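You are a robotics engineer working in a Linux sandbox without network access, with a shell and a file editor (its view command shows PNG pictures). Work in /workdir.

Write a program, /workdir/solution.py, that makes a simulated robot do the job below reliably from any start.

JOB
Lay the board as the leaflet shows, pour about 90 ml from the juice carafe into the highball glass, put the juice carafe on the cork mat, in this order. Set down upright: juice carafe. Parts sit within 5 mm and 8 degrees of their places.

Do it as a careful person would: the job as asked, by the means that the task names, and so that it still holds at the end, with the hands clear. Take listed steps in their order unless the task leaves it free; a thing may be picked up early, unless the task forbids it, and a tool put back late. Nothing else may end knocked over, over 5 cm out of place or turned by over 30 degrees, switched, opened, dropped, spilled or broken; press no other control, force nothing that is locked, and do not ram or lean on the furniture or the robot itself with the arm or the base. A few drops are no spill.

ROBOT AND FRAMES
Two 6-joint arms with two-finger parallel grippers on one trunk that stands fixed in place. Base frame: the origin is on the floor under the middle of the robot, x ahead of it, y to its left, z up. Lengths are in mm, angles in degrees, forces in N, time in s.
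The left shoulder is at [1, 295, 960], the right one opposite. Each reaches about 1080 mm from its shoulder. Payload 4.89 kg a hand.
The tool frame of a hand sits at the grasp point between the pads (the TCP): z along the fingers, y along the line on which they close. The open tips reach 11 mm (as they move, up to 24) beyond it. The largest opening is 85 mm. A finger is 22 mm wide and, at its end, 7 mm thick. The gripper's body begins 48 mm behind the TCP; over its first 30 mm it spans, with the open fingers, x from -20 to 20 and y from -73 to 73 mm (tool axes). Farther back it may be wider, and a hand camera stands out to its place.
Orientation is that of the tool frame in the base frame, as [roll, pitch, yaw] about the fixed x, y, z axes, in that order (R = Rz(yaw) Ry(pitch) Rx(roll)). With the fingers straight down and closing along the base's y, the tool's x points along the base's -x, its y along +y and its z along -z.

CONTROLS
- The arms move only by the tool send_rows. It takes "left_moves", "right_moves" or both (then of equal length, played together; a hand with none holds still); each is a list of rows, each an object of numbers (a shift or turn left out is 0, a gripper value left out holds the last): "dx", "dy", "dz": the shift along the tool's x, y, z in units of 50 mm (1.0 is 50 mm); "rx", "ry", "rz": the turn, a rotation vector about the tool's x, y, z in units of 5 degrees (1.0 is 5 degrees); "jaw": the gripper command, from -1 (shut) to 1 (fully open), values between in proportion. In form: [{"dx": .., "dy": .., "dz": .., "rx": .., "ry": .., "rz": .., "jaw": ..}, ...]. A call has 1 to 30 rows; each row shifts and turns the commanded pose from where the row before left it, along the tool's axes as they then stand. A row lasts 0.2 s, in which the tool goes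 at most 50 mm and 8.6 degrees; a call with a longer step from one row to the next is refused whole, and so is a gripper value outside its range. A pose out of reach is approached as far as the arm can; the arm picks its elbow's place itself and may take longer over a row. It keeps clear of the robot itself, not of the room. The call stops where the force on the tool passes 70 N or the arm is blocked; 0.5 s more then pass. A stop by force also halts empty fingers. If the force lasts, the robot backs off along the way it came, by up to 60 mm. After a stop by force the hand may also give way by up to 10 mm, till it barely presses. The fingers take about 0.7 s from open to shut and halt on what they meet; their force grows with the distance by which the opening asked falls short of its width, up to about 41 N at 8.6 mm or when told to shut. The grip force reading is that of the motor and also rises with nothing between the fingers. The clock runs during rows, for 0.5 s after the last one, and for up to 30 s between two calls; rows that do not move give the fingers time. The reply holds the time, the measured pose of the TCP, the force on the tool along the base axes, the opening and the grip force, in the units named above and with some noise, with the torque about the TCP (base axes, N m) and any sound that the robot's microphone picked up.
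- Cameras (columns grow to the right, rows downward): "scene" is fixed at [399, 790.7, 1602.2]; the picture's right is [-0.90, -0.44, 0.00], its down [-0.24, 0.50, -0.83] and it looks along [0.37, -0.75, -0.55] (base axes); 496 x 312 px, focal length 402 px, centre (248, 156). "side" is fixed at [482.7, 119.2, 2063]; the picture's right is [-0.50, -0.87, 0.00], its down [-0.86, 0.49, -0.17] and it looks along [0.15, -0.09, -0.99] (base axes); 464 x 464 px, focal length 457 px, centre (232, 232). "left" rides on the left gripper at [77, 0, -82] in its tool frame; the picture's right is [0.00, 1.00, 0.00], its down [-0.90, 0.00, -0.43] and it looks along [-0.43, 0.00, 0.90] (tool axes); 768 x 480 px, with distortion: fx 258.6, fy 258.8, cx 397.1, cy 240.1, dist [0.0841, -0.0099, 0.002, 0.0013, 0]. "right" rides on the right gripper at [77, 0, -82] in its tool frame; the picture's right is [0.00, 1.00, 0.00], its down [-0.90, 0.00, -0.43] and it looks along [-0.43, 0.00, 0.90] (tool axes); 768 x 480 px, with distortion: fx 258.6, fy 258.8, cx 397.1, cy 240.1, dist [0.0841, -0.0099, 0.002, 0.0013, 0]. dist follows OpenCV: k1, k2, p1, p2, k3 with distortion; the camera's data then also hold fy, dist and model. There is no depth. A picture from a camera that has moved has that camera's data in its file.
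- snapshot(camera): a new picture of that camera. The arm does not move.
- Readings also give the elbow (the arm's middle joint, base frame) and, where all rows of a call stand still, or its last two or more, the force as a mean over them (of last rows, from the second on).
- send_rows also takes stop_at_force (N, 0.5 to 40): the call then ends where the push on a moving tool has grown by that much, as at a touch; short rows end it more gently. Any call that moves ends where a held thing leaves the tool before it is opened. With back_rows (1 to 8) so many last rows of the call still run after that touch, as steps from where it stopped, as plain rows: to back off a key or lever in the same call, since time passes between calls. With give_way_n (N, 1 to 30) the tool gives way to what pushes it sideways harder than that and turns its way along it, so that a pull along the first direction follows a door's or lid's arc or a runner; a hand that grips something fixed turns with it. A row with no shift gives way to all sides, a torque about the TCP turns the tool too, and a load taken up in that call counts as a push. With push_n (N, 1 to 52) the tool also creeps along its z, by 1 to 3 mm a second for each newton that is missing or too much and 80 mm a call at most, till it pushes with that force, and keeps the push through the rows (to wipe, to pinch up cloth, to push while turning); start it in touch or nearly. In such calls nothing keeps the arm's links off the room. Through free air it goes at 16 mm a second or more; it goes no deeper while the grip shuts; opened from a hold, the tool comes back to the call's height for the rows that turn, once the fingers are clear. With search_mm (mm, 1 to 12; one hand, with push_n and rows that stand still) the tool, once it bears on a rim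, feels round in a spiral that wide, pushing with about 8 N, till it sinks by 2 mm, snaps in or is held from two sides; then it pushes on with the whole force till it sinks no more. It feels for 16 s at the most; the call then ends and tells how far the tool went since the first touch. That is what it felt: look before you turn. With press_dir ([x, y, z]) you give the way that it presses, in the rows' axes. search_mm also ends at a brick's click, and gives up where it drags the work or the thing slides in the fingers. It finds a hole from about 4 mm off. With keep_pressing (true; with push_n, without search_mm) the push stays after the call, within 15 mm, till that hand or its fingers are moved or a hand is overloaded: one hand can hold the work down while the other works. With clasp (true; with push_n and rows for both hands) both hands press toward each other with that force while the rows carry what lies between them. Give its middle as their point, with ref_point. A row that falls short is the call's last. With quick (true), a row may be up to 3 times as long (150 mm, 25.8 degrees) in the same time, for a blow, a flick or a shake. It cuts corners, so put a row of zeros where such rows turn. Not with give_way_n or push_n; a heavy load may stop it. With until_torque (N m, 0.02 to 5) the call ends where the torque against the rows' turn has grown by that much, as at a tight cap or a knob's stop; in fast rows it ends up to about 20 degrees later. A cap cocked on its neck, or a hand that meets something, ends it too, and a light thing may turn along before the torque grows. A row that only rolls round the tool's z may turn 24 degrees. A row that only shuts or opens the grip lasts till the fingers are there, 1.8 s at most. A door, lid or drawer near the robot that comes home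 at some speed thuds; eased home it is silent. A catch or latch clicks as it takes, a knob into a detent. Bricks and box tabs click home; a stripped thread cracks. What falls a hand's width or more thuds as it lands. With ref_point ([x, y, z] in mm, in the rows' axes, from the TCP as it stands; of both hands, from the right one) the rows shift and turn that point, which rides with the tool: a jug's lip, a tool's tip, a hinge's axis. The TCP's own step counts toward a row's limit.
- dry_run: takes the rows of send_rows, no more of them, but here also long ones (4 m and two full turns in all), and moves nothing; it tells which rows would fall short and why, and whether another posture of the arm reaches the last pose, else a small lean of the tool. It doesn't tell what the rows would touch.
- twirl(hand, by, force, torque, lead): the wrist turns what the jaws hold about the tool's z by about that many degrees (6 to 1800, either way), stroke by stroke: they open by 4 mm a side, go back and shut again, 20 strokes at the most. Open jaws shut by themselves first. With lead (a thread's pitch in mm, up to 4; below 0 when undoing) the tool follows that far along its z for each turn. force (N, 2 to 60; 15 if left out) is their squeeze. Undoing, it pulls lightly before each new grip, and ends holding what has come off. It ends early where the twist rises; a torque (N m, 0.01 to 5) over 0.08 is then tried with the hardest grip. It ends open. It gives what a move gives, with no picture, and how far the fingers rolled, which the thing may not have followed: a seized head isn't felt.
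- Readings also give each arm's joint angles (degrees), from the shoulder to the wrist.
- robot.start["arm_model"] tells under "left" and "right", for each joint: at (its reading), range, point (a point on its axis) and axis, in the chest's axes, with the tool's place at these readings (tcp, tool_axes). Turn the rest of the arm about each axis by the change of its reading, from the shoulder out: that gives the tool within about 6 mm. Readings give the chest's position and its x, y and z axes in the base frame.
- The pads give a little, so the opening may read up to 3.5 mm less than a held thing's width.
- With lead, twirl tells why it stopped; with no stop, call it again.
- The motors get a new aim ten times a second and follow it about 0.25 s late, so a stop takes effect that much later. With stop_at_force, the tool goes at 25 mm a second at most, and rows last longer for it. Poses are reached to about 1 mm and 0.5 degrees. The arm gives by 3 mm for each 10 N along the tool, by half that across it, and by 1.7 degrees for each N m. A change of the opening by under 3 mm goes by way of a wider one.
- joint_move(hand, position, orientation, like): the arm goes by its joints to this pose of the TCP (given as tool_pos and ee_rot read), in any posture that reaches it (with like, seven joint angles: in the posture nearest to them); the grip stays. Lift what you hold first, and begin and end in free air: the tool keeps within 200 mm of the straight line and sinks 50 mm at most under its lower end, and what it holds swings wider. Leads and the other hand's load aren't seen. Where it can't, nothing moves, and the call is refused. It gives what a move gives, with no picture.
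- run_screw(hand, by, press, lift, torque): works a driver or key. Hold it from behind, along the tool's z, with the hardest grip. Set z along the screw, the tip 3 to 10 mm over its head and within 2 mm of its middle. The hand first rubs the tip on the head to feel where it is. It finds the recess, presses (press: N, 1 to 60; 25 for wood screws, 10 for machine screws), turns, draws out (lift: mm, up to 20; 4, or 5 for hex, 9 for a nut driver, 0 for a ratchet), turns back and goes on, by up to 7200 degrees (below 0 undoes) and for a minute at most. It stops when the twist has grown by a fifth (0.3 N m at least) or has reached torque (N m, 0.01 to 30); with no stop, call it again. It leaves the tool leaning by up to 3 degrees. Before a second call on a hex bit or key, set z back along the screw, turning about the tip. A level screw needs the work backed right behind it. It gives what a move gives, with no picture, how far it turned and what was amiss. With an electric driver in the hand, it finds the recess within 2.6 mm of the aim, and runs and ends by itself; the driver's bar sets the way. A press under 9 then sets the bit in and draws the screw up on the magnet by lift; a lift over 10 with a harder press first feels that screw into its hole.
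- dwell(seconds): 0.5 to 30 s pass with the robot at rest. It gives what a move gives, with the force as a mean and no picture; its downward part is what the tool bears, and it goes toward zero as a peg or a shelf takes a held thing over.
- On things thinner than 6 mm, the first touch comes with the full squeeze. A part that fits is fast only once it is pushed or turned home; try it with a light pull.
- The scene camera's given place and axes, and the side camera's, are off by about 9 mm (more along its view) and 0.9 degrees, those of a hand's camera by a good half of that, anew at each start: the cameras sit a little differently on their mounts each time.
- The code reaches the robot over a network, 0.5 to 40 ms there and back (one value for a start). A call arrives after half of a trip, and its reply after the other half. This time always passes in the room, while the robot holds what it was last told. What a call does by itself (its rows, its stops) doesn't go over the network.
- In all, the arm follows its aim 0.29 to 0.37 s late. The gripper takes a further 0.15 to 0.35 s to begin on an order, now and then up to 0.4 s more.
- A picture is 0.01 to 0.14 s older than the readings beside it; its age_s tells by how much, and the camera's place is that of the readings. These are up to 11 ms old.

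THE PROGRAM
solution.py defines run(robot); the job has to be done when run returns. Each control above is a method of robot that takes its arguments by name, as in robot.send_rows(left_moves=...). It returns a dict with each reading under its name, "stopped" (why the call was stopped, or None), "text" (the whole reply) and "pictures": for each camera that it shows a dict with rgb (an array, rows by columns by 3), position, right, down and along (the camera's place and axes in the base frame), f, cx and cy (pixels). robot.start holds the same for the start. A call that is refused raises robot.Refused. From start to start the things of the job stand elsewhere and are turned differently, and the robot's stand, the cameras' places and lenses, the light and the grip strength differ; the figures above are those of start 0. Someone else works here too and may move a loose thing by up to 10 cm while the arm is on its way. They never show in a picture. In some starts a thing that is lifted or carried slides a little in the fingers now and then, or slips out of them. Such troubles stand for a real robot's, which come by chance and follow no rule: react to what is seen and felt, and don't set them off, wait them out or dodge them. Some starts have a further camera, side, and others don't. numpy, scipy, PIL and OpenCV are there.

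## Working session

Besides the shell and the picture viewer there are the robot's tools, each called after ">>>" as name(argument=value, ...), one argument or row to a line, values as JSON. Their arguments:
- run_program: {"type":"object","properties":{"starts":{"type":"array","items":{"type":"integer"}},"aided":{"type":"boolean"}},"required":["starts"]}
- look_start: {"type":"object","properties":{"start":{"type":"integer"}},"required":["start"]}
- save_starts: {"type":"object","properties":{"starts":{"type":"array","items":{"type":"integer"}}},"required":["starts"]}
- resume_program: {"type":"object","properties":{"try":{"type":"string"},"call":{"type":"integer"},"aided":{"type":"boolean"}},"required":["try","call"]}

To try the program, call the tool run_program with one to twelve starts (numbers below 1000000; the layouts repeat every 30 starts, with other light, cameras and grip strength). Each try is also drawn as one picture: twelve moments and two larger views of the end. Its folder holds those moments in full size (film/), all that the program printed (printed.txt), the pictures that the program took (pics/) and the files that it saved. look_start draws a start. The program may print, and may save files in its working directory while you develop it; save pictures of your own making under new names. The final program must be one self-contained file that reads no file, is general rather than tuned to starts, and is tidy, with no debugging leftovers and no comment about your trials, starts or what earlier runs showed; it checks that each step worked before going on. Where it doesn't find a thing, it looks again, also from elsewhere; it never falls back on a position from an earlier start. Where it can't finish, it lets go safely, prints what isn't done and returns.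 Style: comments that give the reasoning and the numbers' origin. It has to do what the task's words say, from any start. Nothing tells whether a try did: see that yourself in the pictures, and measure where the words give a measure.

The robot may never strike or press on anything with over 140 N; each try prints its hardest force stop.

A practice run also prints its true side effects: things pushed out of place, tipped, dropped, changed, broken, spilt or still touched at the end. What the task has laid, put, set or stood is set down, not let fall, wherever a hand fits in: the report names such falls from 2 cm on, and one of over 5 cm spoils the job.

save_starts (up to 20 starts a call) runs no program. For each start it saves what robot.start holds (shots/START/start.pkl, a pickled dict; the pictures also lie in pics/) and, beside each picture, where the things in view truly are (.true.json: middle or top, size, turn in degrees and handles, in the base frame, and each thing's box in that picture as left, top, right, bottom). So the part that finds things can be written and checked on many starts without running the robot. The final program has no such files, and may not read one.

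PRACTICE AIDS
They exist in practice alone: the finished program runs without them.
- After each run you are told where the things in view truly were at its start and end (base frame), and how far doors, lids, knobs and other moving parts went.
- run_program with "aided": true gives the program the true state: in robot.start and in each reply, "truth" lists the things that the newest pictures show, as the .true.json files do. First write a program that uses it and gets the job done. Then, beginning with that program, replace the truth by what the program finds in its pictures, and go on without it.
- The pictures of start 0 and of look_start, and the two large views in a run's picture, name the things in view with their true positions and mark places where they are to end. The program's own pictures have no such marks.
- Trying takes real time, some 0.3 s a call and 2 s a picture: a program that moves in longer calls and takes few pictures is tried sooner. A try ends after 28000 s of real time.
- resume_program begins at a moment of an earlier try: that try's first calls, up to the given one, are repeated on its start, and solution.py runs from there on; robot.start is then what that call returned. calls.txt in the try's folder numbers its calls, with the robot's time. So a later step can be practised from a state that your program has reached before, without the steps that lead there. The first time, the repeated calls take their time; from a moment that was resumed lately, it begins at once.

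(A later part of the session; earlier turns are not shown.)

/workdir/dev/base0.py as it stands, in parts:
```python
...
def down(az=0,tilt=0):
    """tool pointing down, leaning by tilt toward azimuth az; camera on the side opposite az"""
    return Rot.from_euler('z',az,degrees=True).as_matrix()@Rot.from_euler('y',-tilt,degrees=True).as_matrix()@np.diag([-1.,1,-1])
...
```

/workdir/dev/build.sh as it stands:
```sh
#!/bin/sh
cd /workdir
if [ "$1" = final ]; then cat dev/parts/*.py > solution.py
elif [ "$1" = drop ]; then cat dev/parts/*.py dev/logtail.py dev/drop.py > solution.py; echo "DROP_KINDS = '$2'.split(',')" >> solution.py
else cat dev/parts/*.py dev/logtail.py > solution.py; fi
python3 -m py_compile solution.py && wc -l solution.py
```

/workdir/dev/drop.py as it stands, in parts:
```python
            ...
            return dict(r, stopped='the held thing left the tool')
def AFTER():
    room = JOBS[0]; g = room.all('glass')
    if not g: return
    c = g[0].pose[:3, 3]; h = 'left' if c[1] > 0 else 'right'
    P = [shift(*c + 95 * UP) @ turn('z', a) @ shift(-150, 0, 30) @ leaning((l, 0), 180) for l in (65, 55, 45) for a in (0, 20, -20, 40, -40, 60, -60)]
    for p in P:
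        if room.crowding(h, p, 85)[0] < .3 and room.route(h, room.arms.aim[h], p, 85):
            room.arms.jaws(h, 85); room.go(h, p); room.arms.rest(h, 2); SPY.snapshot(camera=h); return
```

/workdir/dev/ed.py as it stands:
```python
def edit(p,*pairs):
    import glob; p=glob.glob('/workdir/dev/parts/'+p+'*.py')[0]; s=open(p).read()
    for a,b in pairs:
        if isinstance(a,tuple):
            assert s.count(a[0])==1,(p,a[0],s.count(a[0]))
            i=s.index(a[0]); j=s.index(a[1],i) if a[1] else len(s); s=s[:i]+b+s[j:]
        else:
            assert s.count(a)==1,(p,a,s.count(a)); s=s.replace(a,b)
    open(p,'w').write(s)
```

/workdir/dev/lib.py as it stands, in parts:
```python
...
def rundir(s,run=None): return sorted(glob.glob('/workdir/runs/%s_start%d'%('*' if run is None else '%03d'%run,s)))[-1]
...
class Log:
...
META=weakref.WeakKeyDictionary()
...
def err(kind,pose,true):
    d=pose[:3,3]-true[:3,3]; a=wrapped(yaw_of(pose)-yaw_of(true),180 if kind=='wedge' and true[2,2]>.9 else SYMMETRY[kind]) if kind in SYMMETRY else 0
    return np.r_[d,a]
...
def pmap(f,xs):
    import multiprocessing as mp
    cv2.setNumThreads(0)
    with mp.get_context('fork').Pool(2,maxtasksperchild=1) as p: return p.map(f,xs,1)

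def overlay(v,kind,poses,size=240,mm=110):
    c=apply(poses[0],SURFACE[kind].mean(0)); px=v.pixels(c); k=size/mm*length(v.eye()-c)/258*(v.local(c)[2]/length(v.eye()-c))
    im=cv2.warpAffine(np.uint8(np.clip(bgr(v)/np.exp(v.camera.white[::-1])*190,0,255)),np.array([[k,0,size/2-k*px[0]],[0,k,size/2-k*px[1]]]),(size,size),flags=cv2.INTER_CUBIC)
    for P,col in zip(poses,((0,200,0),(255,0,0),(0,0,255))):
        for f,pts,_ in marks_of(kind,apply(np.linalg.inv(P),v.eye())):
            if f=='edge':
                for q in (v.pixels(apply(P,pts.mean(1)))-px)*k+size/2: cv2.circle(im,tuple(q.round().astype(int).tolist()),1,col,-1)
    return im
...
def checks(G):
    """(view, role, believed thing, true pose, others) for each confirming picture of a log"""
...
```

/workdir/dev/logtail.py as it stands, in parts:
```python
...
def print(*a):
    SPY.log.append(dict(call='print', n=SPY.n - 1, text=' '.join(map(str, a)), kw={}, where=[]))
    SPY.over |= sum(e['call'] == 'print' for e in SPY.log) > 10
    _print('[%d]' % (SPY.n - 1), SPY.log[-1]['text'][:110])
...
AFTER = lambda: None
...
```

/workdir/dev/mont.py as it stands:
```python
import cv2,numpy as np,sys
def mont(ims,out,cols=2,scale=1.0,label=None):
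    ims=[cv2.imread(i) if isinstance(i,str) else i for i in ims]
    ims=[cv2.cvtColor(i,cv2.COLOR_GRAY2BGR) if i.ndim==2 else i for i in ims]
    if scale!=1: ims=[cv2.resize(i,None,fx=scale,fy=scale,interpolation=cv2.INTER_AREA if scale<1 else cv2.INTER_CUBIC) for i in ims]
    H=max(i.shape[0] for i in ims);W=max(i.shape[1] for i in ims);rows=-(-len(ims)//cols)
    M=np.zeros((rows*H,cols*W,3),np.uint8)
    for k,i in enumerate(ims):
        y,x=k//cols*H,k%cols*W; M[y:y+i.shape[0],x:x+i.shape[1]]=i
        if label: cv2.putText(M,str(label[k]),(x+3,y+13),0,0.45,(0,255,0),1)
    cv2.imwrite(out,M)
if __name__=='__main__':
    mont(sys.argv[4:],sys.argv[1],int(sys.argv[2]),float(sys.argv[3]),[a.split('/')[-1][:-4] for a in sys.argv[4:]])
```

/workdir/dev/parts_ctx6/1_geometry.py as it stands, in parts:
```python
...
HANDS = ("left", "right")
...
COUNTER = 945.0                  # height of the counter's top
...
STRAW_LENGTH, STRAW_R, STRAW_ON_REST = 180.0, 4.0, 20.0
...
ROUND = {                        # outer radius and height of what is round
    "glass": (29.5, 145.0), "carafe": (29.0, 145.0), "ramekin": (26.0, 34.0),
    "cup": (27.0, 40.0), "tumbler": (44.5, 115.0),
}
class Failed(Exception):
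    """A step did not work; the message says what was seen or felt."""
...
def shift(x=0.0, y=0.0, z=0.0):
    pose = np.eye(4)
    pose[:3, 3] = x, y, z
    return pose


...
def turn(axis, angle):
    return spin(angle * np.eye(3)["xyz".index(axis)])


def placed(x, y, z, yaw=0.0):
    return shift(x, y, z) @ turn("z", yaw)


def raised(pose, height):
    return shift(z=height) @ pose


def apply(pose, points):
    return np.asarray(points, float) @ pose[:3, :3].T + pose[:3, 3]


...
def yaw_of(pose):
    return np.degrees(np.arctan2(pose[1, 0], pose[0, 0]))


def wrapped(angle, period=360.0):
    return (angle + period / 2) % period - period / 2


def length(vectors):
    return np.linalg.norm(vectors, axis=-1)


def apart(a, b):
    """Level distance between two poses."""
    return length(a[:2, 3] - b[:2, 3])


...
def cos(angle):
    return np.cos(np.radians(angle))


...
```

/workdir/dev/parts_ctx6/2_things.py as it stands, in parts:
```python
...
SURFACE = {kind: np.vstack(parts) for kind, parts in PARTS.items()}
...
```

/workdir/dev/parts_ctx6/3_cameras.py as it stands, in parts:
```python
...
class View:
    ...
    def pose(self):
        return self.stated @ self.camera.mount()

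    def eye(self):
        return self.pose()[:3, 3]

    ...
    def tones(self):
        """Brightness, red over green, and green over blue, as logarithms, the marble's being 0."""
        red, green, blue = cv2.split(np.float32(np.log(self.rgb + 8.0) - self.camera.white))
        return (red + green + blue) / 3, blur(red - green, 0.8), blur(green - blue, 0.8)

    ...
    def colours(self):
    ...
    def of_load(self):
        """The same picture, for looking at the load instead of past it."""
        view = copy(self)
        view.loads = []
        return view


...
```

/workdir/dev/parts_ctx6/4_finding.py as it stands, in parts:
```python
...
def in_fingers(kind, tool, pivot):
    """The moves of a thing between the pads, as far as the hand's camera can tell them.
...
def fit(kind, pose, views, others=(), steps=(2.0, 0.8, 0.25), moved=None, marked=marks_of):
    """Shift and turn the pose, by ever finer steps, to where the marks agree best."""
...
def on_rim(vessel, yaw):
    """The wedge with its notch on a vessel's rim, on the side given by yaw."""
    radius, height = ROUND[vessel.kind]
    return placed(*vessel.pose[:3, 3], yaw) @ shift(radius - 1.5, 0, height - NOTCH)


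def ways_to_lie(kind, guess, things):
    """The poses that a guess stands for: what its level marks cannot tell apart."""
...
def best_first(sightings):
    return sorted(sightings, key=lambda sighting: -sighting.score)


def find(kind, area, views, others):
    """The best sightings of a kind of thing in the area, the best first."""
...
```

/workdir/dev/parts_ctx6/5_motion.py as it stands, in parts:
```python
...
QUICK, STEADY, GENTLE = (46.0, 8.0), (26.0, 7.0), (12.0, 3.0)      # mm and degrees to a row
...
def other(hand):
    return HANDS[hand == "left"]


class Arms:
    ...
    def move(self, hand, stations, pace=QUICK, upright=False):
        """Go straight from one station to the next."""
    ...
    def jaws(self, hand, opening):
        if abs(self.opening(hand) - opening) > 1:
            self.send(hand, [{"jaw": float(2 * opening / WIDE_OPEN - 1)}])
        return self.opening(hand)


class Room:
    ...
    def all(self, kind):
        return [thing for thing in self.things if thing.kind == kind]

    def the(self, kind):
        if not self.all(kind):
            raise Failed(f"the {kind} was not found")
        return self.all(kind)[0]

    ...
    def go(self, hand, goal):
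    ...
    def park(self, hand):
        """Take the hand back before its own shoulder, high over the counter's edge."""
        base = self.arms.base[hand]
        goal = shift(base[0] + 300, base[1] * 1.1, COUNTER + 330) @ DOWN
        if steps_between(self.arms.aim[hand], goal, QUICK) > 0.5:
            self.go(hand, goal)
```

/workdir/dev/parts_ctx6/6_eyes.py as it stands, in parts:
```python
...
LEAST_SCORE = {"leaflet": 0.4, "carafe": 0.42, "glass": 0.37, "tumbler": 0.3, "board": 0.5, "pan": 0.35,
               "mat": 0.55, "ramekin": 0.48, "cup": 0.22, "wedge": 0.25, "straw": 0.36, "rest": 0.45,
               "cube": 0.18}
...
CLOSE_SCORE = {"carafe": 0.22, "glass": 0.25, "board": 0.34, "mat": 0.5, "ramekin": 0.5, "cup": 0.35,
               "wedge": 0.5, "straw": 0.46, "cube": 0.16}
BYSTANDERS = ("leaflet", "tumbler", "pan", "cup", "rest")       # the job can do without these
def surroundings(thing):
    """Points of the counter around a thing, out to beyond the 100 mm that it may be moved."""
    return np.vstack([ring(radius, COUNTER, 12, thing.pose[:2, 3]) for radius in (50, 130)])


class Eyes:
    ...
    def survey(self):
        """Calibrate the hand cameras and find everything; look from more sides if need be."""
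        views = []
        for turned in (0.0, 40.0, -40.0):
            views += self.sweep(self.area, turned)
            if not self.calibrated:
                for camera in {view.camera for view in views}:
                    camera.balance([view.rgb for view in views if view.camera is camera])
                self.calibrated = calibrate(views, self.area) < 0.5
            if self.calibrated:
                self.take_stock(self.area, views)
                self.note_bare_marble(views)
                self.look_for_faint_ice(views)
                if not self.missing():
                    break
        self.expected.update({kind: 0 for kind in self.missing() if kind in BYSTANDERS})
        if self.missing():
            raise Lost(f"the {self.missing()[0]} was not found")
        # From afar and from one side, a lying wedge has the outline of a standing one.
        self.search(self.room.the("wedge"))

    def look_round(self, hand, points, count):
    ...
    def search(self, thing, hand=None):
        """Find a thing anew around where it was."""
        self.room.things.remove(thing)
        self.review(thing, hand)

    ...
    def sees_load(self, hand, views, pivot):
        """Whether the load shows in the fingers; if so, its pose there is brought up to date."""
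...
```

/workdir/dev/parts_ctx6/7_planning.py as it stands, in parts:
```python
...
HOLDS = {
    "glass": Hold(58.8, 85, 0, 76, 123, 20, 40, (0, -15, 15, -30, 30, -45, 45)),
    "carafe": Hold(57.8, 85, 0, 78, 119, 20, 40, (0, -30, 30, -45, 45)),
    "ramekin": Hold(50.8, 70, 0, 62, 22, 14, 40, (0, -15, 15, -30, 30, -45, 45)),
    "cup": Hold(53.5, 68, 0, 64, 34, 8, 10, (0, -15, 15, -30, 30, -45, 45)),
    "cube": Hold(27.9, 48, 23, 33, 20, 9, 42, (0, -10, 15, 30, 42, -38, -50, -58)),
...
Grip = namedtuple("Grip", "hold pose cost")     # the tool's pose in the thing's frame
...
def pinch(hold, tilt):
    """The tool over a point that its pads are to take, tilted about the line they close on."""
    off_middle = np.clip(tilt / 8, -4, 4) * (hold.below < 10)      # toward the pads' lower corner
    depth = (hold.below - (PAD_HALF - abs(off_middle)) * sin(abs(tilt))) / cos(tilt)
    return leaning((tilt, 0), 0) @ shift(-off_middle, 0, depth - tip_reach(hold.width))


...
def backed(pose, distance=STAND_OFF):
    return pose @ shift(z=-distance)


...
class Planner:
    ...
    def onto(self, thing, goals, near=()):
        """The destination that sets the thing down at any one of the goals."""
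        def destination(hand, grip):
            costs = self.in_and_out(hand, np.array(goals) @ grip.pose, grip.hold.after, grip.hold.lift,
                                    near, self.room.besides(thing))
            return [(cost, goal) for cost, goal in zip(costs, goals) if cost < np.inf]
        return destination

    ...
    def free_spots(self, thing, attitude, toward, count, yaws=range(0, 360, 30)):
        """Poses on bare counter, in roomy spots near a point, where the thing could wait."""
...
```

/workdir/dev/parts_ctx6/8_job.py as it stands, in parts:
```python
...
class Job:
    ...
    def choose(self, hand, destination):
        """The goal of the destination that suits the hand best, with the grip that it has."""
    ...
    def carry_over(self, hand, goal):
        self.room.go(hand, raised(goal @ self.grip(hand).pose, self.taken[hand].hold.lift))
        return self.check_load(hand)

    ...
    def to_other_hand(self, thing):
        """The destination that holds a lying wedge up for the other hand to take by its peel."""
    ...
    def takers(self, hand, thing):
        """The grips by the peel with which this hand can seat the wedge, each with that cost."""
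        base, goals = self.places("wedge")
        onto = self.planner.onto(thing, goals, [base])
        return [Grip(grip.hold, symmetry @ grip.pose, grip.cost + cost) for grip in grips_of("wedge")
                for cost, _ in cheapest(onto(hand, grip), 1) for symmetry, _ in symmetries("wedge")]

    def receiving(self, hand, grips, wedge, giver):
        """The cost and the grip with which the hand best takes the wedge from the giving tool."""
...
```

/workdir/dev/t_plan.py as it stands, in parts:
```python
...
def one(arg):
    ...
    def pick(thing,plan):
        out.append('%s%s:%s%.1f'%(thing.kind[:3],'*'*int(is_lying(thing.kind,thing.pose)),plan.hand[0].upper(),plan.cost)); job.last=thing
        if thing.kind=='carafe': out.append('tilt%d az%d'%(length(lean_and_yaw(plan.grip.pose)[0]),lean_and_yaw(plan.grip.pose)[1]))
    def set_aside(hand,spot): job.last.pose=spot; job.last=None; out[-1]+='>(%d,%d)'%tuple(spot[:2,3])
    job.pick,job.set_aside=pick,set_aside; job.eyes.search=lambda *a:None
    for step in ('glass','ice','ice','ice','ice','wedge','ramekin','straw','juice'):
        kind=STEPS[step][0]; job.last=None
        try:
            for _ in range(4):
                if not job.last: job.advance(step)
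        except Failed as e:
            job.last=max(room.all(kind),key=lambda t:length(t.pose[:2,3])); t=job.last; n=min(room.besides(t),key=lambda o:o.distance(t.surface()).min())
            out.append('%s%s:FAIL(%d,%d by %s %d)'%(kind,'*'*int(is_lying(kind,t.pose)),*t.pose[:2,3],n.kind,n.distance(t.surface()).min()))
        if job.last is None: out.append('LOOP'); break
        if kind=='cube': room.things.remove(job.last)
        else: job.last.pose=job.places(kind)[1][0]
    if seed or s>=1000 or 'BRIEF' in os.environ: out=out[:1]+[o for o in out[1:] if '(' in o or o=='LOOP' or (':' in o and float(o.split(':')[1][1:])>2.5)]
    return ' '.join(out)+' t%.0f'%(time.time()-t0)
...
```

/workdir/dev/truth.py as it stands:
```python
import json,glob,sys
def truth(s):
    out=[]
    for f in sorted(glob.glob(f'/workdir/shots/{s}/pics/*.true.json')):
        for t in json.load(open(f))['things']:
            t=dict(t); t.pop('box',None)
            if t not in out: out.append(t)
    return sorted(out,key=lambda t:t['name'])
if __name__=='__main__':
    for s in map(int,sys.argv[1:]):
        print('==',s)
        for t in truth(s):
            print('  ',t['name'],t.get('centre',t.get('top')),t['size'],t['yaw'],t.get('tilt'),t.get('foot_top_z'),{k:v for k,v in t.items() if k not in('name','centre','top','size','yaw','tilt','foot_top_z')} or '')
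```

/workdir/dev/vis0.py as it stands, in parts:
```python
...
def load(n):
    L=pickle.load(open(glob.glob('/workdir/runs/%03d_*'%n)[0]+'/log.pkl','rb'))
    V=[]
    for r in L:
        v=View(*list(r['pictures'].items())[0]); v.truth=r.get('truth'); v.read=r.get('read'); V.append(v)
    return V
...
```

```bash
cd /workdir && cat > /tmp/e.py <<'E'
import sys; sys.path.insert(0,'/workdir/dev')
from ed import edit
edit('1',('''WEDGE_LYING = 69.0               # its roll when it lies on a cut face
''','''WEDGE_LYING = 69.0               # its roll when it lies on a cut face
WEDGE_UPTURNED = 169.5           # and when it rests on its peel
'''))
edit('2',('''class Thing:''','''def resting(kind, attitude):
    """The pose at which a thing in this attitude touches level ground at height 0."""
    return raised(attitude, -apply(attitude, SURFACE[kind])[:, 2].min())


class Thing:'''))
edit('4',(('''    Each may slide down. The wedge also rolls''','''        slide = by[0] * up'''),'''    Each may slide along its axis. The tipped carafe also swings about the fingertips, and the
    ramekin may sit off the pads' middle."""
    def moved(pose, by):
        held_at, closing, up = apply(pose, pivot), tool[:3, 1], pose[:3, 2]
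'''),
(('''        lying = turn("x", -WEDGE_LYING) @ shift(z=-20)''','''                + [on_rim(thing'''),'''        return ([placed(x, y, z, yaw) @ resting(kind, turn("x", -roll) @ shift(z=-20))
                 for roll in (0, WEDGE_LYING, WEDGE_UPTURNED) for yaw in range(0, 360 if roll else 180, 30)]
'''))
edit('6',('''        slides = (0,) if thing.kind == "wedge" else range(0, -30, -5)
        swings = range(-24, 25, 6) if thing.kind in ("wedge", "carafe") else (0,)
''','''        slides = (0, -4) if thing.kind == "wedge" else range(0, -30, -5)
        swings = range(-24, 25, 6) if thing.kind == "carafe" else (0,)
'''),
('''    def sees_load(self, hand, views, pivot):''','''    def sees_load(self, hand, view, pivot):'''),
('''        views, moved = [view.of_load() for view in views], in_fingers(thing.kind, tool, pivot)''','''        views, moved = [view.of_load()], in_fingers(thing.kind, tool, pivot)'''),
(('''        if hand is None:
            hand = min(HANDS''','''        area, top = surroundings'''),'''        hand = hand or min(HANDS, key=lambda hand: length(self.arms.base[hand] - thing.pose[:3, 3]))
        self.room.park(other(hand))
'''))
edit('7',(('''# width: what the fingers read''','''HOLDS = {'''),'''# width: what the fingers read on the thing; before, squeeze, after: the openings asked on the way
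# in, to hold (about 5 N for each mm short) and to let go; height: where the pads take it; below:
# how far under that they may reach; lift: what takes it clear of the board, the pan or a rim;
# roll: how it is set aside. An upturned wedge falls on its side once it is rolled by 45 degrees.
Hold = namedtuple("Hold", "width before squeeze after height below lift tilts roll", defaults=[0])
'''),
('''    "lying wedge": Hold(54.4, 66, 50.5, 65, 2.0, 1.5, 55, (0, -12, 12)),
''','''    "lying wedge": Hold(55.0, 66, 52.8, 65, 2.0, 1.5, 55, (0, -12, 12), WEDGE_LYING),
    "upturned wedge": Hold(55.0, 68, 52.0, 65, 0, 12, 45, (-25, 25, -35, 35, -45, 45), 112),
'''),
(('''def is_lying(kind, pose):''','''def pinch('''),'''def posture(kind, pose):
    """The name of the hold that suits a thing in this pose."""
    if kind == "straw" and abs(pose[2, 3] - COUNTER - STRAW_ON_REST) > 0.5:
        return "lying straw"
    if kind == "wedge" and pose[2, 2] < 0.7:
        return "lying wedge" if pose[2, 2] > -0.7 else "upturned wedge"
    return kind


'''),
(('''def grips_of(kind, lying=False):''','''def backed('''),'''def grips_of(name):
    hold = HOLDS[name]
    if name.endswith("straw"):  # off its middle, the knuckles pass the glass more easily
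        ends = (-52, 52, -76, 76) if name == "lying straw" else ()
        frames = [(shift(x), abs(x) / 100) for x in (0, -14, 14, -28, 28, *ends)]
    elif name == "lying wedge":     # by its two tips; askew only as a last resort, since it may slip
        frames = [(turn("x", WEDGE_LYING) @ turn("z", askew) @ placed(askew / 16, y, hold.height, yaw), cost)
                  for askew, y, cost in ((0, 3, 0), (0, 8, 0.6), (-9, 4, 0.7), (9, 4, 0.7), (-18, 5, 3), (18, 5, 3))
                  for yaw in (90, -90)]
    elif name == "upturned wedge":  # by its tips too
        frames = [(turn("x", 180) @ turn("z", 90), 0)]
    elif name == "wedge":       # higher up if the fingertips must keep over the board
        frames = [(shift(z=hold.height + z), z / 4) for z in (0, 4)]
    elif name == "carafe":      # no pad may lie on the spout
        frames = [(placed(0, 0, hold.height, yaw + back), (yaw / 120) ** 2)
                  for yaw in (0, -20, 20, -40, 40, -56, 56) for back in (0, 180)]
    elif name == "cube":        # off its middle if it stands against something
        frames = [(shift(x, 0, hold.height), abs(x) / 12) for x in (0, -6, 6)]
    else:
        frames = [(shift(z=hold.height), 0)]
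    return [Grip(hold, frame @ pinch(hold, tilt), cost + 0.3 * (tilt / max(hold.tilts)) ** 2)
            for frame, cost in frames for tilt in hold.tilts]


def symmetries(name):
    """The turns by which a hold may go round its thing, each with its cost."""
    if name == "straw":
        return [(turn("z", yaw) @ turn("x", roll), 1 - cos(roll))
                for yaw in (0, 180) for roll in range(-36, 37, 6)]
    if name == "cube":          # ice is slippery: the shutting pads turn it square to themselves
        return [(turn("z", yaw + askew), (askew / 32) ** 2)
                for yaw in range(0, 360, 90) for askew in range(-32, 33, 8)]
    step = 360 if name in ("carafe", "lying wedge") else 15 if name in ROUND else 180
    return [(turn("z", yaw), 0.0) for yaw in range(0, 360, step)]


'''),
('''        lying = bool(is_lying(thing.kind, pose))
        ways = list(product(grips_of(thing.kind, lying), symmetries(thing.kind, lying)))
''','''        name = posture(thing.kind, pose)
        ways = list(product(grips_of(name), symmetries(name)))
'''),
('''tools, ways[0][0].hold), ways)''','''tools, HOLDS[name]), ways)'''),
('''        rest = raised(attitude, -apply(attitude, SURFACE[thing.kind])[:, 2].min())
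''',''),
('''[placed(*spot, yaw) @ rest for yaw in yaws]''','''[placed(*spot, yaw) @ resting(thing.kind, attitude) for yaw in yaws]'''))
edit('8',(('''        if thing.kind == "wedge" and thing.in_hand is None and is_lying''','''        if thing.kind == "carafe" and not self.done'''),'''        name = posture(thing.kind, thing.pose) if thing.in_hand is None else thing.kind
        if name == "upturned wedge":
            spots = self.planner.free_spots(thing, turn("x", -HOLDS[name].roll), self.planner.within_both, 4)
            return self.planner.onto(thing, spots)
        if name == "lying wedge":
            return self.to_other_hand(thing)
'''),
('''self.eyes.sees_load(hand, [view], pivot)''','''self.eyes.sees_load(hand, view, pivot)'''),
('''            proper = turn("x", -WEDGE_LYING * (hold is HOLDS["lying wedge"]))
            for attitude in (proper, hanging):''','''            for attitude in (turn("x", -hold.roll), hanging):'''),
(('''        goal = self.choose(giver, self.to_other_hand(thing))''','''        arms.move(taker, [backed(tool, 30)], GENTLE)'''),'''        room.park(taker)
        goal = self.choose(giver, self.to_other_hand(thing))
        if goal is None:
            return self.set_aside(giver)
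        self.carry_over(giver, goal)
        wedge = arms.pose(giver) @ thing.in_hand
        cost, grip = self.receiving(taker, self.takers(taker, thing), wedge, arms.aim[giver])
        if cost == np.inf:
            raise Failed("the wedge has shifted out of the other hand's reach")
        tool = wedge @ grip.pose
        arms.jaws(taker, grip.hold.before)
        room.go(taker, backed(tool))
'''),
('''            if load and load.kind != kind:
''','''            if load and (load.kind != kind or self.taken[hand].hold is HOLDS["upturned wedge"]):
'''),
('''(79.4, 74.4, 69.4, 58.4)''','''(79.6, 74.6, 69.6, 58.6)'''))
E
python3 /tmp/e.py && sed -i "s/int(is_lying(thing.kind,thing.pose))/(posture(thing.kind,thing.pose)!=thing.kind)/; s/int(is_lying(kind,t.pose))/(posture(kind,t.pose)!=kind)/" dev/t_plan.py && grep -n "def raised" -A3 dev/parts/1_geometry.py; cat > dev/t_up.py <<'E'
exec(open('/workdir/dev/lib.py').read())
# find the wedge in each review triple of a log
for a in sys.argv[1:]:
    G=Log(rundir(int(a))); V=[v for v in G.views if 'look_round' in META[v]['where']]
    for i in range(0,len(V)-2,3):
        vs=V[i:i+3]; M=META[vs[-1]]
        W=[t for v in vs for t in META[v]['truth'] if 'wedge' in t['name']]
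        if not W or any(b.kind=='wedge' for b in M['belief']): continue
        t0=time.time(); S=find('wedge',surroundings(Thing('wedge',shift(*W[-1]['centre']))),vs,[b for b in M['belief'] if b.in_hand is None])[0]
        print(a,M['n'],'true',W[-1]['centre'],W[-1]['yaw'],W[-1]['tilt'],'found',apply(S.pose,(0,0,15.5)).round(1),'%.0f %.0f score %.2f t%.1f'%(yaw_of(S.pose),np.degrees(np.arccos(np.clip(S.pose[2,2],-1,1))),S.score,time.time()-t0))
E
python3 dev/t_up.py 259 263 246 251 253 266
```

```text
85:def raised(pose, height):
86-    return shift(z=height) @ pose
87-
88-
259 48 true [893.0, 172.0, 951.0] 48.0 69 found [885.4 174.4 950.6] -155 69 score 0.46 t8.7
259 170 true [888.0, 181.0, 960.0] 70.0 169 found [886.8 186.2 960.5] -107 170 score 0.47 t7.0
259 183 true [888.0, 181.0, 960.0] 70.0 169 found [882.2 183.  960.5] 71 170 score 0.35 t6.1
259 216 true [888.0, 181.0, 960.0] 70.0 169 found [884.3 176.6 960.5] -112 170 score 0.49 t6.8
259 229 true [888.0, 181.0, 960.0] 70.0 169 found [887.4 176.8 960.5] -104 170 score 0.43 t4.6
259 239 true [888.0, 181.0, 960.0] 70.0 169 found [885.2 176.6 960.5] -112 170 score 0.47 t4.9
259 252 true [888.0, 181.0, 960.0] 70.0 169 found [888.  176.6 960.5] -103 170 score 0.41 t4.8
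259 262 true [888.0, 181.0, 960.0] 70.0 169 found [884.9 177.1 960.5] -113 170 score 0.45 t5.9
259 272 true [888.0, 181.0, 960.0] 70.0 169 found [885.5 177.  960.5] -110 170 score 0.53 t6.1
259 285 true [888.0, 181.0, 960.0] 70.0 169 found [887.1 176.7 960.5] -105 170 score 0.42 t5.2
259 295 true [888.0, 181.0, 960.0] 70.0 169 found [885.  176.7 960.5] -112 170 score 0.46 t6.0
259 308 true [888.0, 181.0, 960.0] 70.0 169 found [886.8 176.  960.5] -106 170 score 0.44 t6.0
263 48 true [719.0, 219.0, 951.0] 78.0 69 found [718.8 218.4 950.6] 78 69 score 0.70 t8.7
263 183 true [559.0, 19.0, 951.0] 54.0 69 found [559.8  19.1 950.6] -125 69 score 0.50 t6.9
263 215 true [506.0, -20.0, 951.0] -20.0 69 found [503.8 -19.7 950.6] 160 69 score 0.40 t9.0
263 246 true [606.0, 210.0, 951.0] 30.0 69 found [604.4 209.4 950.6] -151 69 score 0.61 t8.6
246 48 true [894.0, 179.0, 951.0] 93.0 69 found [894.5 178.9 950.6] -86 69 score 0.50 t8.5
246 172 true [895.0, 182.0, 951.0] 86.0 69 found [895.  179.4 950.6] -93 69 score 0.48 t7.3
246 222 true [562.0, 298.0, 951.0] 31.0 69 found [563.2 298.3 950.6] -147 69 score 0.61 t8.0
251 48 true [881.0, 208.0, 960.0] -47.0 0 found [881.  208.4 960.5] 133 0 score 0.71 t7.2
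253 48 true [815.0, 224.0, 960.0] 49.0 0 found [814.8 223.7 960.5] 50 0 score 0.74 t8.0
266 48 true [844.0, 264.0, 960.0] 150.0 0 found [844.1 264.5 960.5] 151 0 score 0.58 t7.8
```

```bash
cd /workdir && grep -n "def colours" -B22 -A24 dev/parts/3_cameras.py; cat > /tmp/v.py <<'E'
exec(open('/workdir/dev/lib.py').read())
G=Log(rundir(259)); ims=[];ms=[]
for ns,c,yaw,roll in (((42,45,48,152),(893,172,950.6),48,69),((164,167,170,173,177,180),(888,181,960.4),70,169.5)):
    vs=[G.by[n] for n in ns if n in G.by]; O=[b for b in META[vs[0]]['belief'] if b.kind!='wedge']
    P=[placed(*c,yaw+k)@turn('x',-roll)@shift(z=-15.5) for k in (0,180)]
    F=[fit('wedge',p,vs,O,(.05,)) for p in P]; print([round(f.score,2) for f in F]); p=best_first(F)[0].pose
    f=fit('wedge',p,vs,O); print(f.score,err('wedge',f.pose,p),[round(fit('wedge',p,[v],O,(.05,)).score,2) for v in vs])
    for v in vs:
        ims.append(overlay(v,'wedge',[p],200,100)); r=v.rgb; v.rgb=np.uint8(np.dstack([v.colours['fruit']]*3)*.6); ms.append(overlay(v,'wedge',[p],200,100)); v.rgb=r
cv2.imwrite('/workdir/v/show.png',np.vstack([np.hstack(ims),np.hstack(ms)]))
E
python3 /tmp/v.py
```

```text
138-        return length(away) ** 2 / np.maximum(away[..., 2], 1.0) / self.camera.focal[0]
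139-
140-    @cached_property
141-    def free(self):
142-        return self.camera.past_fingers(self.opening)
143-
144-    @cached_property
145-    def tones(self):
146-        """Brightness, red over green, and green over blue, as logarithms, the marble's being 0."""
147-        red, green, blue = cv2.split(np.float32(np.log(self.rgb + 8.0) - self.camera.white))
148-        return (red + green + blue) / 3, blur(red - green, 0.8), blur(green - blue, 0.8)
149-
150-    @cached_property
151-    def marble(self):
152-        bright, red, _ = self.tones
153-        return np.float32((bright > -0.55) & (np.abs(red) < 0.13)) * self.free
154-
155-    @cached_property
156-    def edges(self):
157-        return edge_field(np.dstack(self.tones))
158-
159-    @cached_property
160:    def colours(self):
161-        tones = np.dstack(self.tones)
162-        maps = {name: cv2.inRange(tones, *zip(*ranges)) for name, ranges in COLOURS.items()}
163-        maps["fruit"] = 255 * np.uint8(tones[..., 1] + tones[..., 2] > 0.58)     # peel, pith or pulp
164-        # Ice shows only by thin dark lines, where its edges mirror the dark room.
165-        bright = blur(self.tones[0], 0.6)
166-        ground = cv2.morphologyEx(bright, cv2.MORPH_CLOSE, disc(3))
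167-        darker = np.clip((ground - bright - 0.035) / 0.12, 0, 1)
168-        maps["streaks"] = np.uint8(255 * darker * (ground > -0.9))
169-        # In dim light the copper is as dark as wood, but for a bright line along it.
170-        shine = bright - cv2.morphologyEx(bright, cv2.MORPH_OPEN, disc(6))
171-        maps["copper"][(shine > 0.3) & (tones[..., 1] > 0.12) & (tones[..., 2] > 0.14)] = 255
172-        return maps
173-
174-    def shows(self, points, things, beyond=0.0):
175-        """Which of the points neither the gripper, its load nor one of the things hides."""
176-        shown = self.at(self.free, points) > 0.99
177-        for thing in (*self.loads, *things):
178-            shown[shown] = ~thing.hides(points[shown], self.eye(), beyond)
179-        return shown
180-
181-    def forget(self):
182-        """Drop the maps, after the camera has been calibrated."""
183-        self.__dict__ = {key: vars(self)[key] for key in ("camera", "rgb", "stated", "opening", "loads")}
184-
[np.float64(0.16), np.float64(0.55)]
0.5733388704336879 [ 0.8   0.25  0.   -0.99] [np.float64(0.27), np.float64(0.45), np.float64(0.52), np.float64(0.53)]
[np.float64(0.33), np.float64(0.38)]
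0.44198366718766235 [-0.25  3.85  0.    1.48] [np.float64(0.12), np.float64(0.2), np.float64(0.14), np.float64(0.5), np.float64(0.22), np.float64(0.23)]
```

View /workdir/v/show.png

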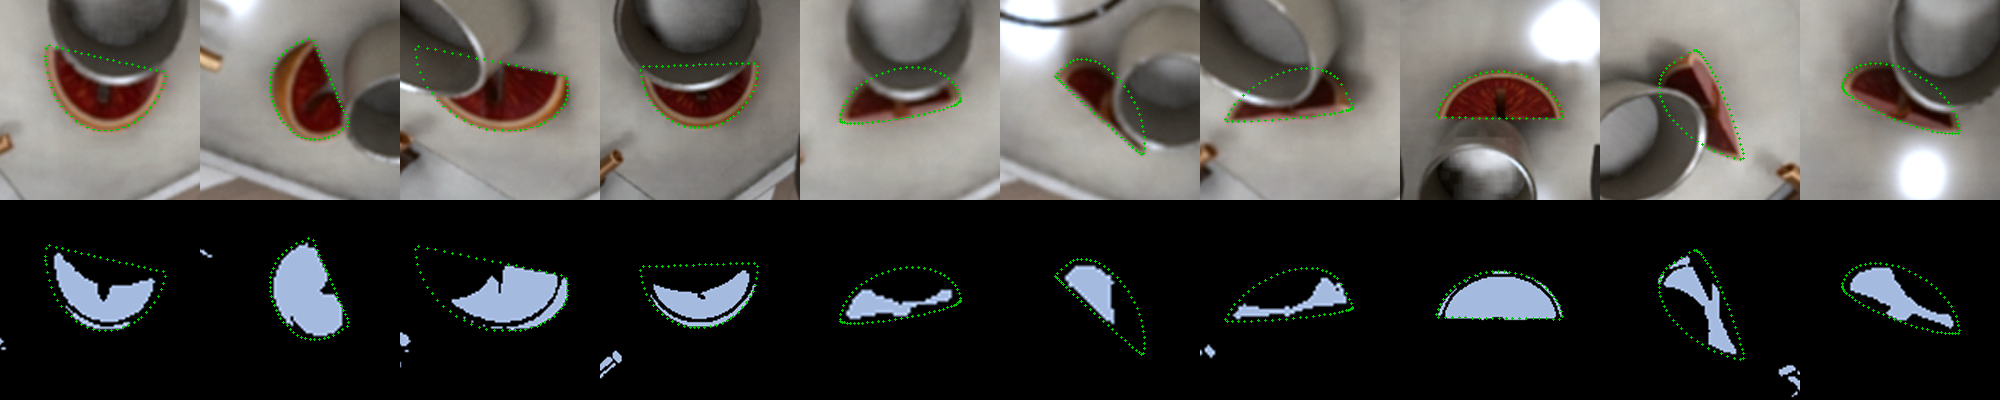

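```bash
cd /workdir && cat > /tmp/v.py <<'E'
exec(open('/workdir/dev/lib.py').read())
G=Log(rundir(259))
vs=[v for v in G.views if 205<META[v]['n']<300]; O=[b for b in META[vs[0]]['belief'] if b.kind!='wedge']; print(len(vs))
for k in (0,180):
  for pitch in (-20,-10,-5,0,5,10,20):
    print(k,pitch,[ '%d: %.2f %s'%(roll,f.score,err('wedge',f.pose,p).round(1)) for roll in (169.5,180) for p in [placed(888,181,945,70+k)@resting('wedge',turn('x',-roll)@turn('y',pitch)@shift(z=-15.5))] for f in [fit('wedge',p,vs,O)]])
E
python3 /tmp/v.py
```

```text
29
0 -20 ['169: 0.40 [ -6.5  -1.8   0.  -12.3]', '180: 0.38 [ 0.5 -7.8  0.  10.5]']
0 -10 ['169: 0.39 [-6.2  0.2  0.  -6.8]', '180: 0.41 [ 0.8 -6.8  0.  11.1]']
0 -5 ['169: 0.44 [-7.6 -3.2  0.  -3. ]', '180: 0.41 [ 0.5 -5.8  0.  10.6]']
0 0 ['169: 0.43 [-7.3 -2.2  0.   0. ]', '180: 0.45 [-4.5 -3.2  0.  -0.5]']
0 5 ['169: 0.41 [-6.8 -0.8  0.   2.9]', '180: 0.42 [-4.2 -2.2  0.   2.1]']
0 10 ['169: 0.36 [-4.5  5.2  0.   6.3]', '180: 0.39 [-2.   3.8  0.   4.4]']
0 20 ['169: 0.36 [-3.8  6.9  0.  12.3]', '180: 0.40 [-2.8  0.9  0.   9. ]']
180 -20 ['169: 0.44 [-1.2  0.6  0.   7.9]', '180: 0.40 [-2.8  0.9  0.   9. ]']
180 -10 ['169: 0.42 [-0.4 -2.6  0.   5.5]', '180: 0.39 [-2.   3.8  0.   4.4]']
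180 -5 ['169: 0.43 [-0.5 -3.8  0.   6.3]', '180: 0.42 [-4.2 -2.2  0.   2.1]']
180 0 ['169: 0.44 [-0.2 -4.8  0.   5.6]', '180: 0.45 [-4.5 -3.2  0.  -0.5]']
180 5 ['169: 0.45 [ 0.  -6.   0.   7.4]', '180: 0.41 [ 0.5 -5.8  0.  10.6]']
180 10 ['169: 0.44 [-0.2 -6.8  0.   7.9]', '180: 0.41 [ 0.8 -6.8  0.  11.1]']
180 20 ['169: 0.41 [ 0.  -4.2  0.   3.5]', '180: 0.38 [ 0.5 -7.8  0.  10.5]']
```

```bash
cd /workdir && cat > /tmp/v.py <<'E'
exec(open('/workdir/dev/lib.py').read())
G=Log(rundir(259)); ims=[];ms=[]
vs=[v for v in G.views if 205<META[v]['n']<300]; O=[b for b in META[vs[0]]['belief'] if b.kind!='wedge']
p=placed(888,181,945,250)@resting('wedge',turn('x',-169.5)@shift(z=-15.5))
U=[]
for v in vs:
    if all(length(v.eye()-u.eye())>50 for u in U): U.append(v)
for v in U[:8]:
    ims.append(overlay(v,'wedge',[p],200,90)); r=v.rgb; t=v.tones; v.rgb=np.uint8(np.dstack([np.clip((t[1]+t[2])*200,0,160)]*3)); ms.append(overlay(v,'wedge',[p],200,90)); v.rgb=r
cv2.imwrite('/workdir/v/show.png',np.vstack([np.hstack(ims),np.hstack(ms)]))
E
python3 /tmp/v.py; grep -n "^COLOURS" -A12 dev/parts/3_cameras.py
```

```text
6:COLOURS = {
7-    "wood": ((-1.7, -0.35), (0.09, 0.48), (-0.08, 0.26)),
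8-    "cork": ((-0.95, -0.15), (0.18, 0.34), (0.26, 0.44)),
9-    "juice": ((-3.0, 0.0), (0.36, 9.0), (-0.3, 0.17)),
10-    "peel": ((-2.2, 0.2), (0.33, 1.2), (0.52, 9.0)),
11-    "almond": ((-2.2, -0.6), (0.3, 0.6), (0.18, 0.52)),
12-    "copper": ((-0.5, 0.6), (0.09, 0.32), (0.1, 0.36)),
13-    "china": ((-0.35, 0.4), (-0.08, 0.08), (-0.1, 0.08)),
14-    "steel": ((-2.0, -0.3), (-0.12, 0.16), (-0.15, 0.18)),
15-}
16-
17-
18-def blur(image, sigma):
```

View /workdir/v/show.png

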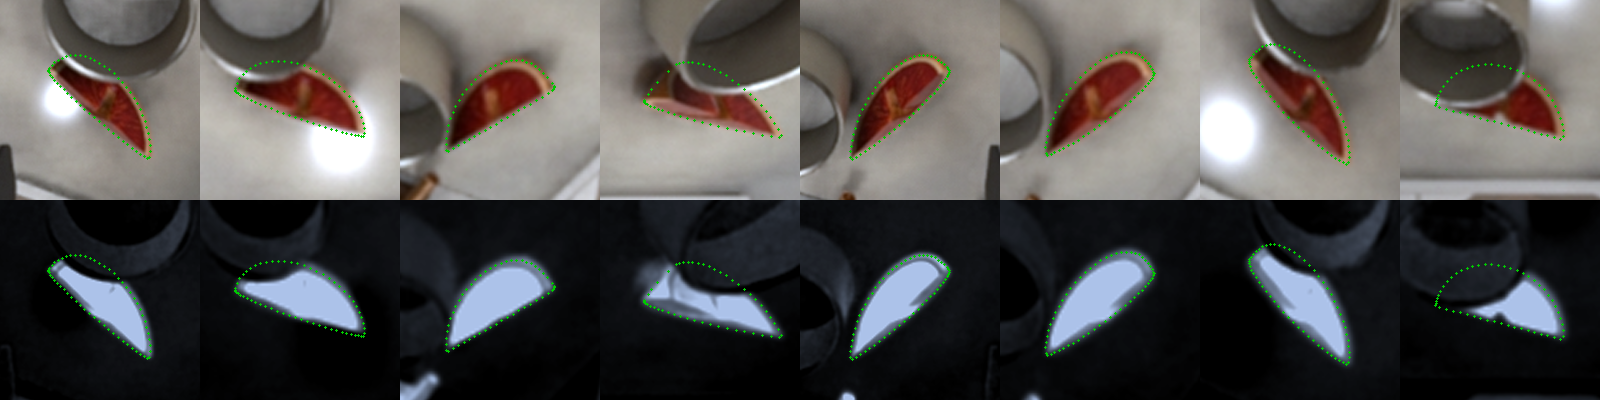

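```bash
cd /workdir && cat > dev/t_wedge.py <<'E'
import os; os.environ['OPENBLAS_NUM_THREADS']='1'
exec(open('/workdir/dev/lib.py').read())
def one(d):
    G=Log(d); V=[v for v in G.views if 'look_round' in META[v]['where']]; out=[]; absent=[]; last=None
    for i in range(0,len(V)-2,3):
        vs=V[i:i+3]; M=META[vs[-1]]; O=[b for b in M['belief'] if b.in_hand is None and b.kind!='wedge']
        W=[t for v in vs for t in META[v]['truth'] if 'wedge' in t['name']]
        if not W: continue
        W=W[-1]; onrim=W['centre'][2]>1090 and M['where'][-4]=='work'
        if any(b.kind=='wedge' for b in M['belief']) and not (onrim and last is None) or len(out)>4: continue
        if onrim: last=1
        t0=time.time(); S=find('wedge',surroundings(Thing('wedge',shift(*W['centre']))),vs,O); far=[s.score for s in S if apart(s.pose,shift(*W['centre']))>50]; S=S[0]
        out.append('[%d>%.0f %.1f %.0f s%.2f f%.2f]'%(W['tilt'],np.degrees(np.arccos(np.clip(S.pose[2,2],-1,1))),length(apply(S.pose,(0,0,15.5))-W['centre']),wrapped(yaw_of(S.pose)-W['yaw'],180),S.score,max(far+[0])))
    cs=['%s%.2f'%(role[0],max(fit('wedge',p,[v],O,(.4,)).score for p in (t.pose,))) for v,role,t,tp,O in checks(G) if t.kind=='wedge']
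    return d[-3:]+' '+' '.join(out)+' '+' '.join(cs[:3])+' t%.0f'%(time.time()-t0 if out else 0)
D=[d for g in sys.argv[1:] for d in sorted(glob.glob('/workdir/runs/'+g)) if os.path.exists(d+'/log.pkl')]
print('\n'.join(pmap(one,D)))
E
python3 dev/t_wedge.py '021*' '018_start1[12]*' > /tmp/a.txt; cat > /tmp/e.py <<'E'
import sys; sys.path.insert(0,'/workdir/dev')
from ed import edit
edit('3',('''        maps["fruit"] = 255 * np.uint8(tones[..., 1] + tones[..., 2] > 0.58)     # peel, pith or pulp
''','''        # Peel and pulp are warmer than anything near them; pith, and pulp in glare, only a little.
        maps["fruit"] = np.uint8(255 * np.clip((tones[..., 1] + tones[..., 2] - 0.2) / 0.4, 0, 1))
'''))
edit('4',('''        rough = best_first(fit(kind, pose, views, others, (2.5,)) for pose in ways_to_lie(kind, guess, others))
        sightings += best_first(fit(kind, s.pose, views, others) for s in rough[:1 + len(rough) // 3])[:1]
''','''        rough = best_first(fit(kind, pose, views, others, coarse) for pose in ways_to_lie(kind, guess, others))
        sightings += best_first(fit(kind, s.pose, views, others) for s in rough[:1 + len(rough) // 3][:6])[:1]
'''),('''    sightings = []
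''','''    coarse = (4.0, 2.0) if kind == "wedge" else (2.5,)     # what shows of the peel may be far off its middle
    sightings = []
'''))
E
python3 /tmp/e.py; cat /tmp/a.txt
```

```text
242 [69>69 1.2 -1 s0.63 f0.13] [0>0 0.8 -0 s0.70 f0.21] p0.67 a0.65 t6
244 [69>69 4.3 18 s0.45 f0.20] [0>0 1.0 -0 s0.73 f0.16] p0.61 a0.63 t6
246 [69>69 0.7 1 s0.50 f0.16] [69>69 2.7 1 s0.48 f0.17] [69>69 1.3 2 s0.61 f0.05] [0>0 1.3 -2 s0.76 f0.23] p0.75 p0.63 a0.17 t6
251 [0>0 0.7 -0 s0.71 f0.03] [0>0 1.0 -1 s0.73 f0.22] p0.82 a0.60 t6
253 [0>0 0.6 1 s0.74 f0.05] [0>0 0.2 -1 s0.69 f0.13] p0.81 a0.74 t6
256 [0>0 1.4 0 s0.71 f0.06] [0>0 0.2 1 s0.70 f0.14] p0.78 a0.63 t6
259 [69>69 8.0 -23 s0.46 f0.39] [169>170 5.4 3 s0.47 f0.13] [169>170 6.2 1 s0.35 f0.21] [169>170 5.7 -2 s0.49 f0.12] [169>170 4.2 6 s0.43 f0.09] p0.58 p0.18 p0.26 t6
263 [69>69 0.8 0 s0.70 f0.07] [69>69 0.9 1 s0.50 f0.00] [69>69 2.3 0 s0.40 f0.03] [69>69 1.8 -1 s0.61 f0.09] [0>0 0.3 0 s0.70 f0.21] p0.64 p0.58 p0.66 t7
264 [69>69 0.9 2 s0.57 f0.13] [0>0 0.2 -0 s0.67 f0.20] p0.58 a0.82 p0.80 t7
265 [0>0 1.5 -1 s0.76 f0.03] [0>0 1.4 -2 s0.74 f0.22] p0.77 a0.65 t7
266 [0>0 0.7 1 s0.58 f0.16] [0>0 0.3 -1 s0.70 f0.14] p0.81 a0.65 t6
267 [69>69 8.8 30 s0.43 f0.11] [69>69 1.5 1 s0.42 f0.15] [0>0 0.7 -0 s0.67 f0.23] p0.28 p0.62 a0.68 t5
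114 [69>69 0.5 1 s0.68 f0.12] [0>0 1.0 -1 s0.67 f0.15] p0.69 a0.75 p0.75 t7
115 [0>0 1.2 -2 s0.70 f0.15] [0>0 0.2 -3 s0.75 f0.23] p0.78 a0.64 t6
116 [0>0 0.6 -0 s0.68 f0.11] [0>0 1.2 -1 s0.66 f0.13] p0.81 a0.62 t6
120 [0>0 1.7 1 s0.75 f0.04] [0>0 0.8 3 s0.77 f0.19] p0.76 a0.74 t6
123 [0>0 2.2 2 s0.70 f0.14] [0>0 0.9 -1 s0.70 f0.17] p0.75 a0.66 t5
124 [69>69 4.9 18 s0.43 f0.16] [0>0 0.2 -2 s0.74 f0.19] p0.55 a0.66 t6
126 [69>69 1.9 -0 s0.61 f0.06] [0>0 1.0 -1 s0.75 f0.21] p0.64 a0.70 t6
127 [0>0 1.3 1 s0.64 f0.12] [0>0 1.0 -2 s0.73 f0.20] p0.77 a0.65 t7
```

```bash
cd /workdir && python3 dev/t_wedge.py '021*' '018_start1[12]*'
```

```text
242 [69>69 0.8 -1 s0.70 f0.14] [0>0 0.6 0 s0.66 f0.18] p0.72 a0.57 t7
244 [69>69 0.5 -1 s0.64 f0.20] [0>0 0.9 -0 s0.74 f0.16] p0.69 a0.55 t7
246 [69>69 0.8 -0 s0.61 f0.17] [69>69 1.0 0 s0.60 f0.17] [69>69 0.7 1 s0.67 f0.05] [0>0 1.3 -1 s0.76 f0.22] p0.78 p0.69 a0.16 t9
251 [0>0 0.9 0 s0.73 f0.10] [0>0 0.8 -0 s0.71 f0.22] p0.82 a0.51 t9
253 [0>0 0.6 0 s0.72 f0.08] [0>0 0.2 -1 s0.68 f0.12] p0.81 a0.71 t9
256 [0>0 1.1 1 s0.69 f0.09] [0>0 0.4 1 s0.63 f0.16] p0.74 a0.50 t9
259 [69>69 0.8 -0 s0.64 f0.37] [169>170 3.3 1 s0.45 f0.17] [169>170 0.8 -1 s0.50 f0.27] [169>170 1.2 -1 s0.50 f0.23] [169>170 1.0 1 s0.50 f0.20] p0.37 p0.23 p0.25 t7
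263 [69>69 0.6 -0 s0.75 f0.07] [69>69 0.8 0 s0.59 f0.00] [69>69 0.9 1 s0.48 f0.04] [69>69 1.2 -1 s0.68 f0.10] [0>0 0.3 0 s0.66 f0.25] p0.73 p0.66 p0.72 t8
264 [69>69 0.5 1 s0.66 f0.17] [0>0 0.0 -1 s0.57 f0.19] p0.73 a0.82 p0.81 t7
265 [0>0 1.1 1 s0.72 f0.04] [0>0 1.0 -1 s0.72 f0.20] p0.76 a0.57 t8
266 [0>0 0.7 1 s0.58 f0.17] [0>0 0.5 -0 s0.68 f0.14] p0.81 a0.55 t8
267 [69>69 1.3 1 s0.60 f0.11] [69>69 1.4 1 s0.60 f0.17] [0>0 0.7 -0 s0.61 f0.25] p0.23 p0.74 a0.62 t5
114 [69>69 0.5 0 s0.74 f0.19] [0>0 1.0 -1 s0.65 f0.14] p0.78 a0.76 p0.76 t8
115 [0>0 0.9 -1 s0.68 f0.17] [0>0 0.2 -2 s0.72 f0.21] p0.76 a0.58 t8
116 [0>0 0.8 0 s0.66 f0.16] [0>0 1.0 -0 s0.62 f0.13] p0.81 a0.55 t9
120 [0>0 1.4 -0 s0.74 f0.05] [0>0 0.7 2 s0.76 f0.20] p0.71 a0.74 t9
123 [0>0 1.6 1 s0.66 f0.13] [0>0 1.1 0 s0.70 f0.17] p0.74 a0.56 t8
124 [69>69 0.5 -1 s0.62 f0.16] [0>0 0.2 -2 s0.74 f0.17] p0.62 a0.54 t8
126 [69>69 1.3 0 s0.65 f0.09] [0>0 1.0 -1 s0.73 f0.19] p0.71 a0.64 t8
127 [0>0 1.0 1 s0.64 f0.12] [0>0 0.8 -1 s0.65 f0.18] p0.74 a0.59 t8
```

```bash
cd /workdir && sed -i 's/tones\[..., 2\] - 0.2) \/ 0.4, 0, 1/tones[..., 2] - 0.24) \/ 0.36, 0, 1/' dev/parts/3_cameras.py && sed -i 's/"wedge": 0.5, "straw": 0.46/"wedge": 0.46, "straw": 0.46/' dev/parts/6_eyes.py && cat > /tmp/v.py <<'E'
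import os; os.environ['OPENBLAS_NUM_THREADS']='1'
exec(open('/workdir/dev/lib.py').read())
def one(d):
    G=Log(d); O=[t for t in G.things if t.kind not in('wedge','cube','straw','rest')]; T=[t for t in G.things if t.kind=='wedge'][0]; c=shift(*apply(T.pose,(0,0,15.5)))
    S=find('wedge',G.area,G.survey,O)
    return '%s %d %.2f/%.2f e%.0f'%(d[-3:],c[2,3],max([s.score for s in S if apart(s.pose,c)<50]+[0]),max([s.score for s in S if apart(s.pose,c)>50]+[0]),length(apply(S[0].pose,(0,0,15.5))-c[:3,3]))
print(' | '.join(pmap(one,[d for g in ('021*','018*','017*') for d in sorted(glob.glob('/workdir/runs/'+g))])))
E
python3 /tmp/v.py
```

```text
242 951 0.62/0.11 e1 | 244 951 0.57/0.23 e1 | 246 951 0.62/0.11 e1 | 251 960 0.74/0.25 e1 | 253 960 0.69/0.08 e1 | 256 983 0.63/0.00 e1 | 259 951 0.60/0.21 e1 | 263 951 0.69/0.07 e1 | 264 951 0.64/0.08 e1 | 265 983 0.66/0.04 e0 | 266 960 0.64/0.18 e1 | 267 951 0.53/0.14 e2 | 114 951 0.73/0.13 e1 | 115 983 0.69/0.03 e0 | 116 960 0.64/0.15 e1 | 120 983 0.64/0.11 e1 | 123 983 0.61/0.20 e1 | 124 951 0.54/0.24 e1 | 126 951 0.53/0.13 e1 | 127 983 0.65/0.13 e1 | 133 960 0.67/0.13 e1 | 136 983 0.71/0.23 e1 | 139 951 0.63/0.24 e1 | 143 951 0.65/0.13 e1 | 101 960 0.71/0.12 e1 | 106 983 0.64/0.27 e2 | 111 983 0.62/0.13 e1 | t84 951 0.70/0.16 e0 | t85 983 0.70/0.22 e0 | t86 960 0.63/0.17 e1 | t87 951 0.62/0.16 e1 | t88 983 0.67/0.14 e1 | t89 983 0.60/0.12 e1 | t90 983 0.65/0.15 e2 | t92 951 0.55/0.11 e1 | t95 983 0.64/0.14 e1
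```

```bash
cd /workdir && cat > /tmp/e.py <<'E'
import sys; sys.path.insert(0,'/workdir/dev')
from ed import edit
edit('6',('''        # From afar and from one side, a lying wedge has the outline of a standing one.
        self.search(self.room.the("wedge"))
''',''),('"wedge": 0.25, "straw": 0.36','"wedge": 0.36, "straw": 0.36'))
s=open('/workdir/dev/drop.py').read(); open('/workdir/dev/drop.py','w').write(s[:s.index('def AFTER')])
E
python3 /tmp/e.py; sed -i 's/> 10$/> 14/' dev/logtail.py; BRIEF=1 python3 dev/t_plan.py '[2,4,6,19,23,24,27,26]'; dev/build.sh drop wedge
```

```text
6: cup:L0.4>(816,149) t30
26: cup:L2.5>(877,331) t34 
of 8 failed 0
2196 solution.py
```

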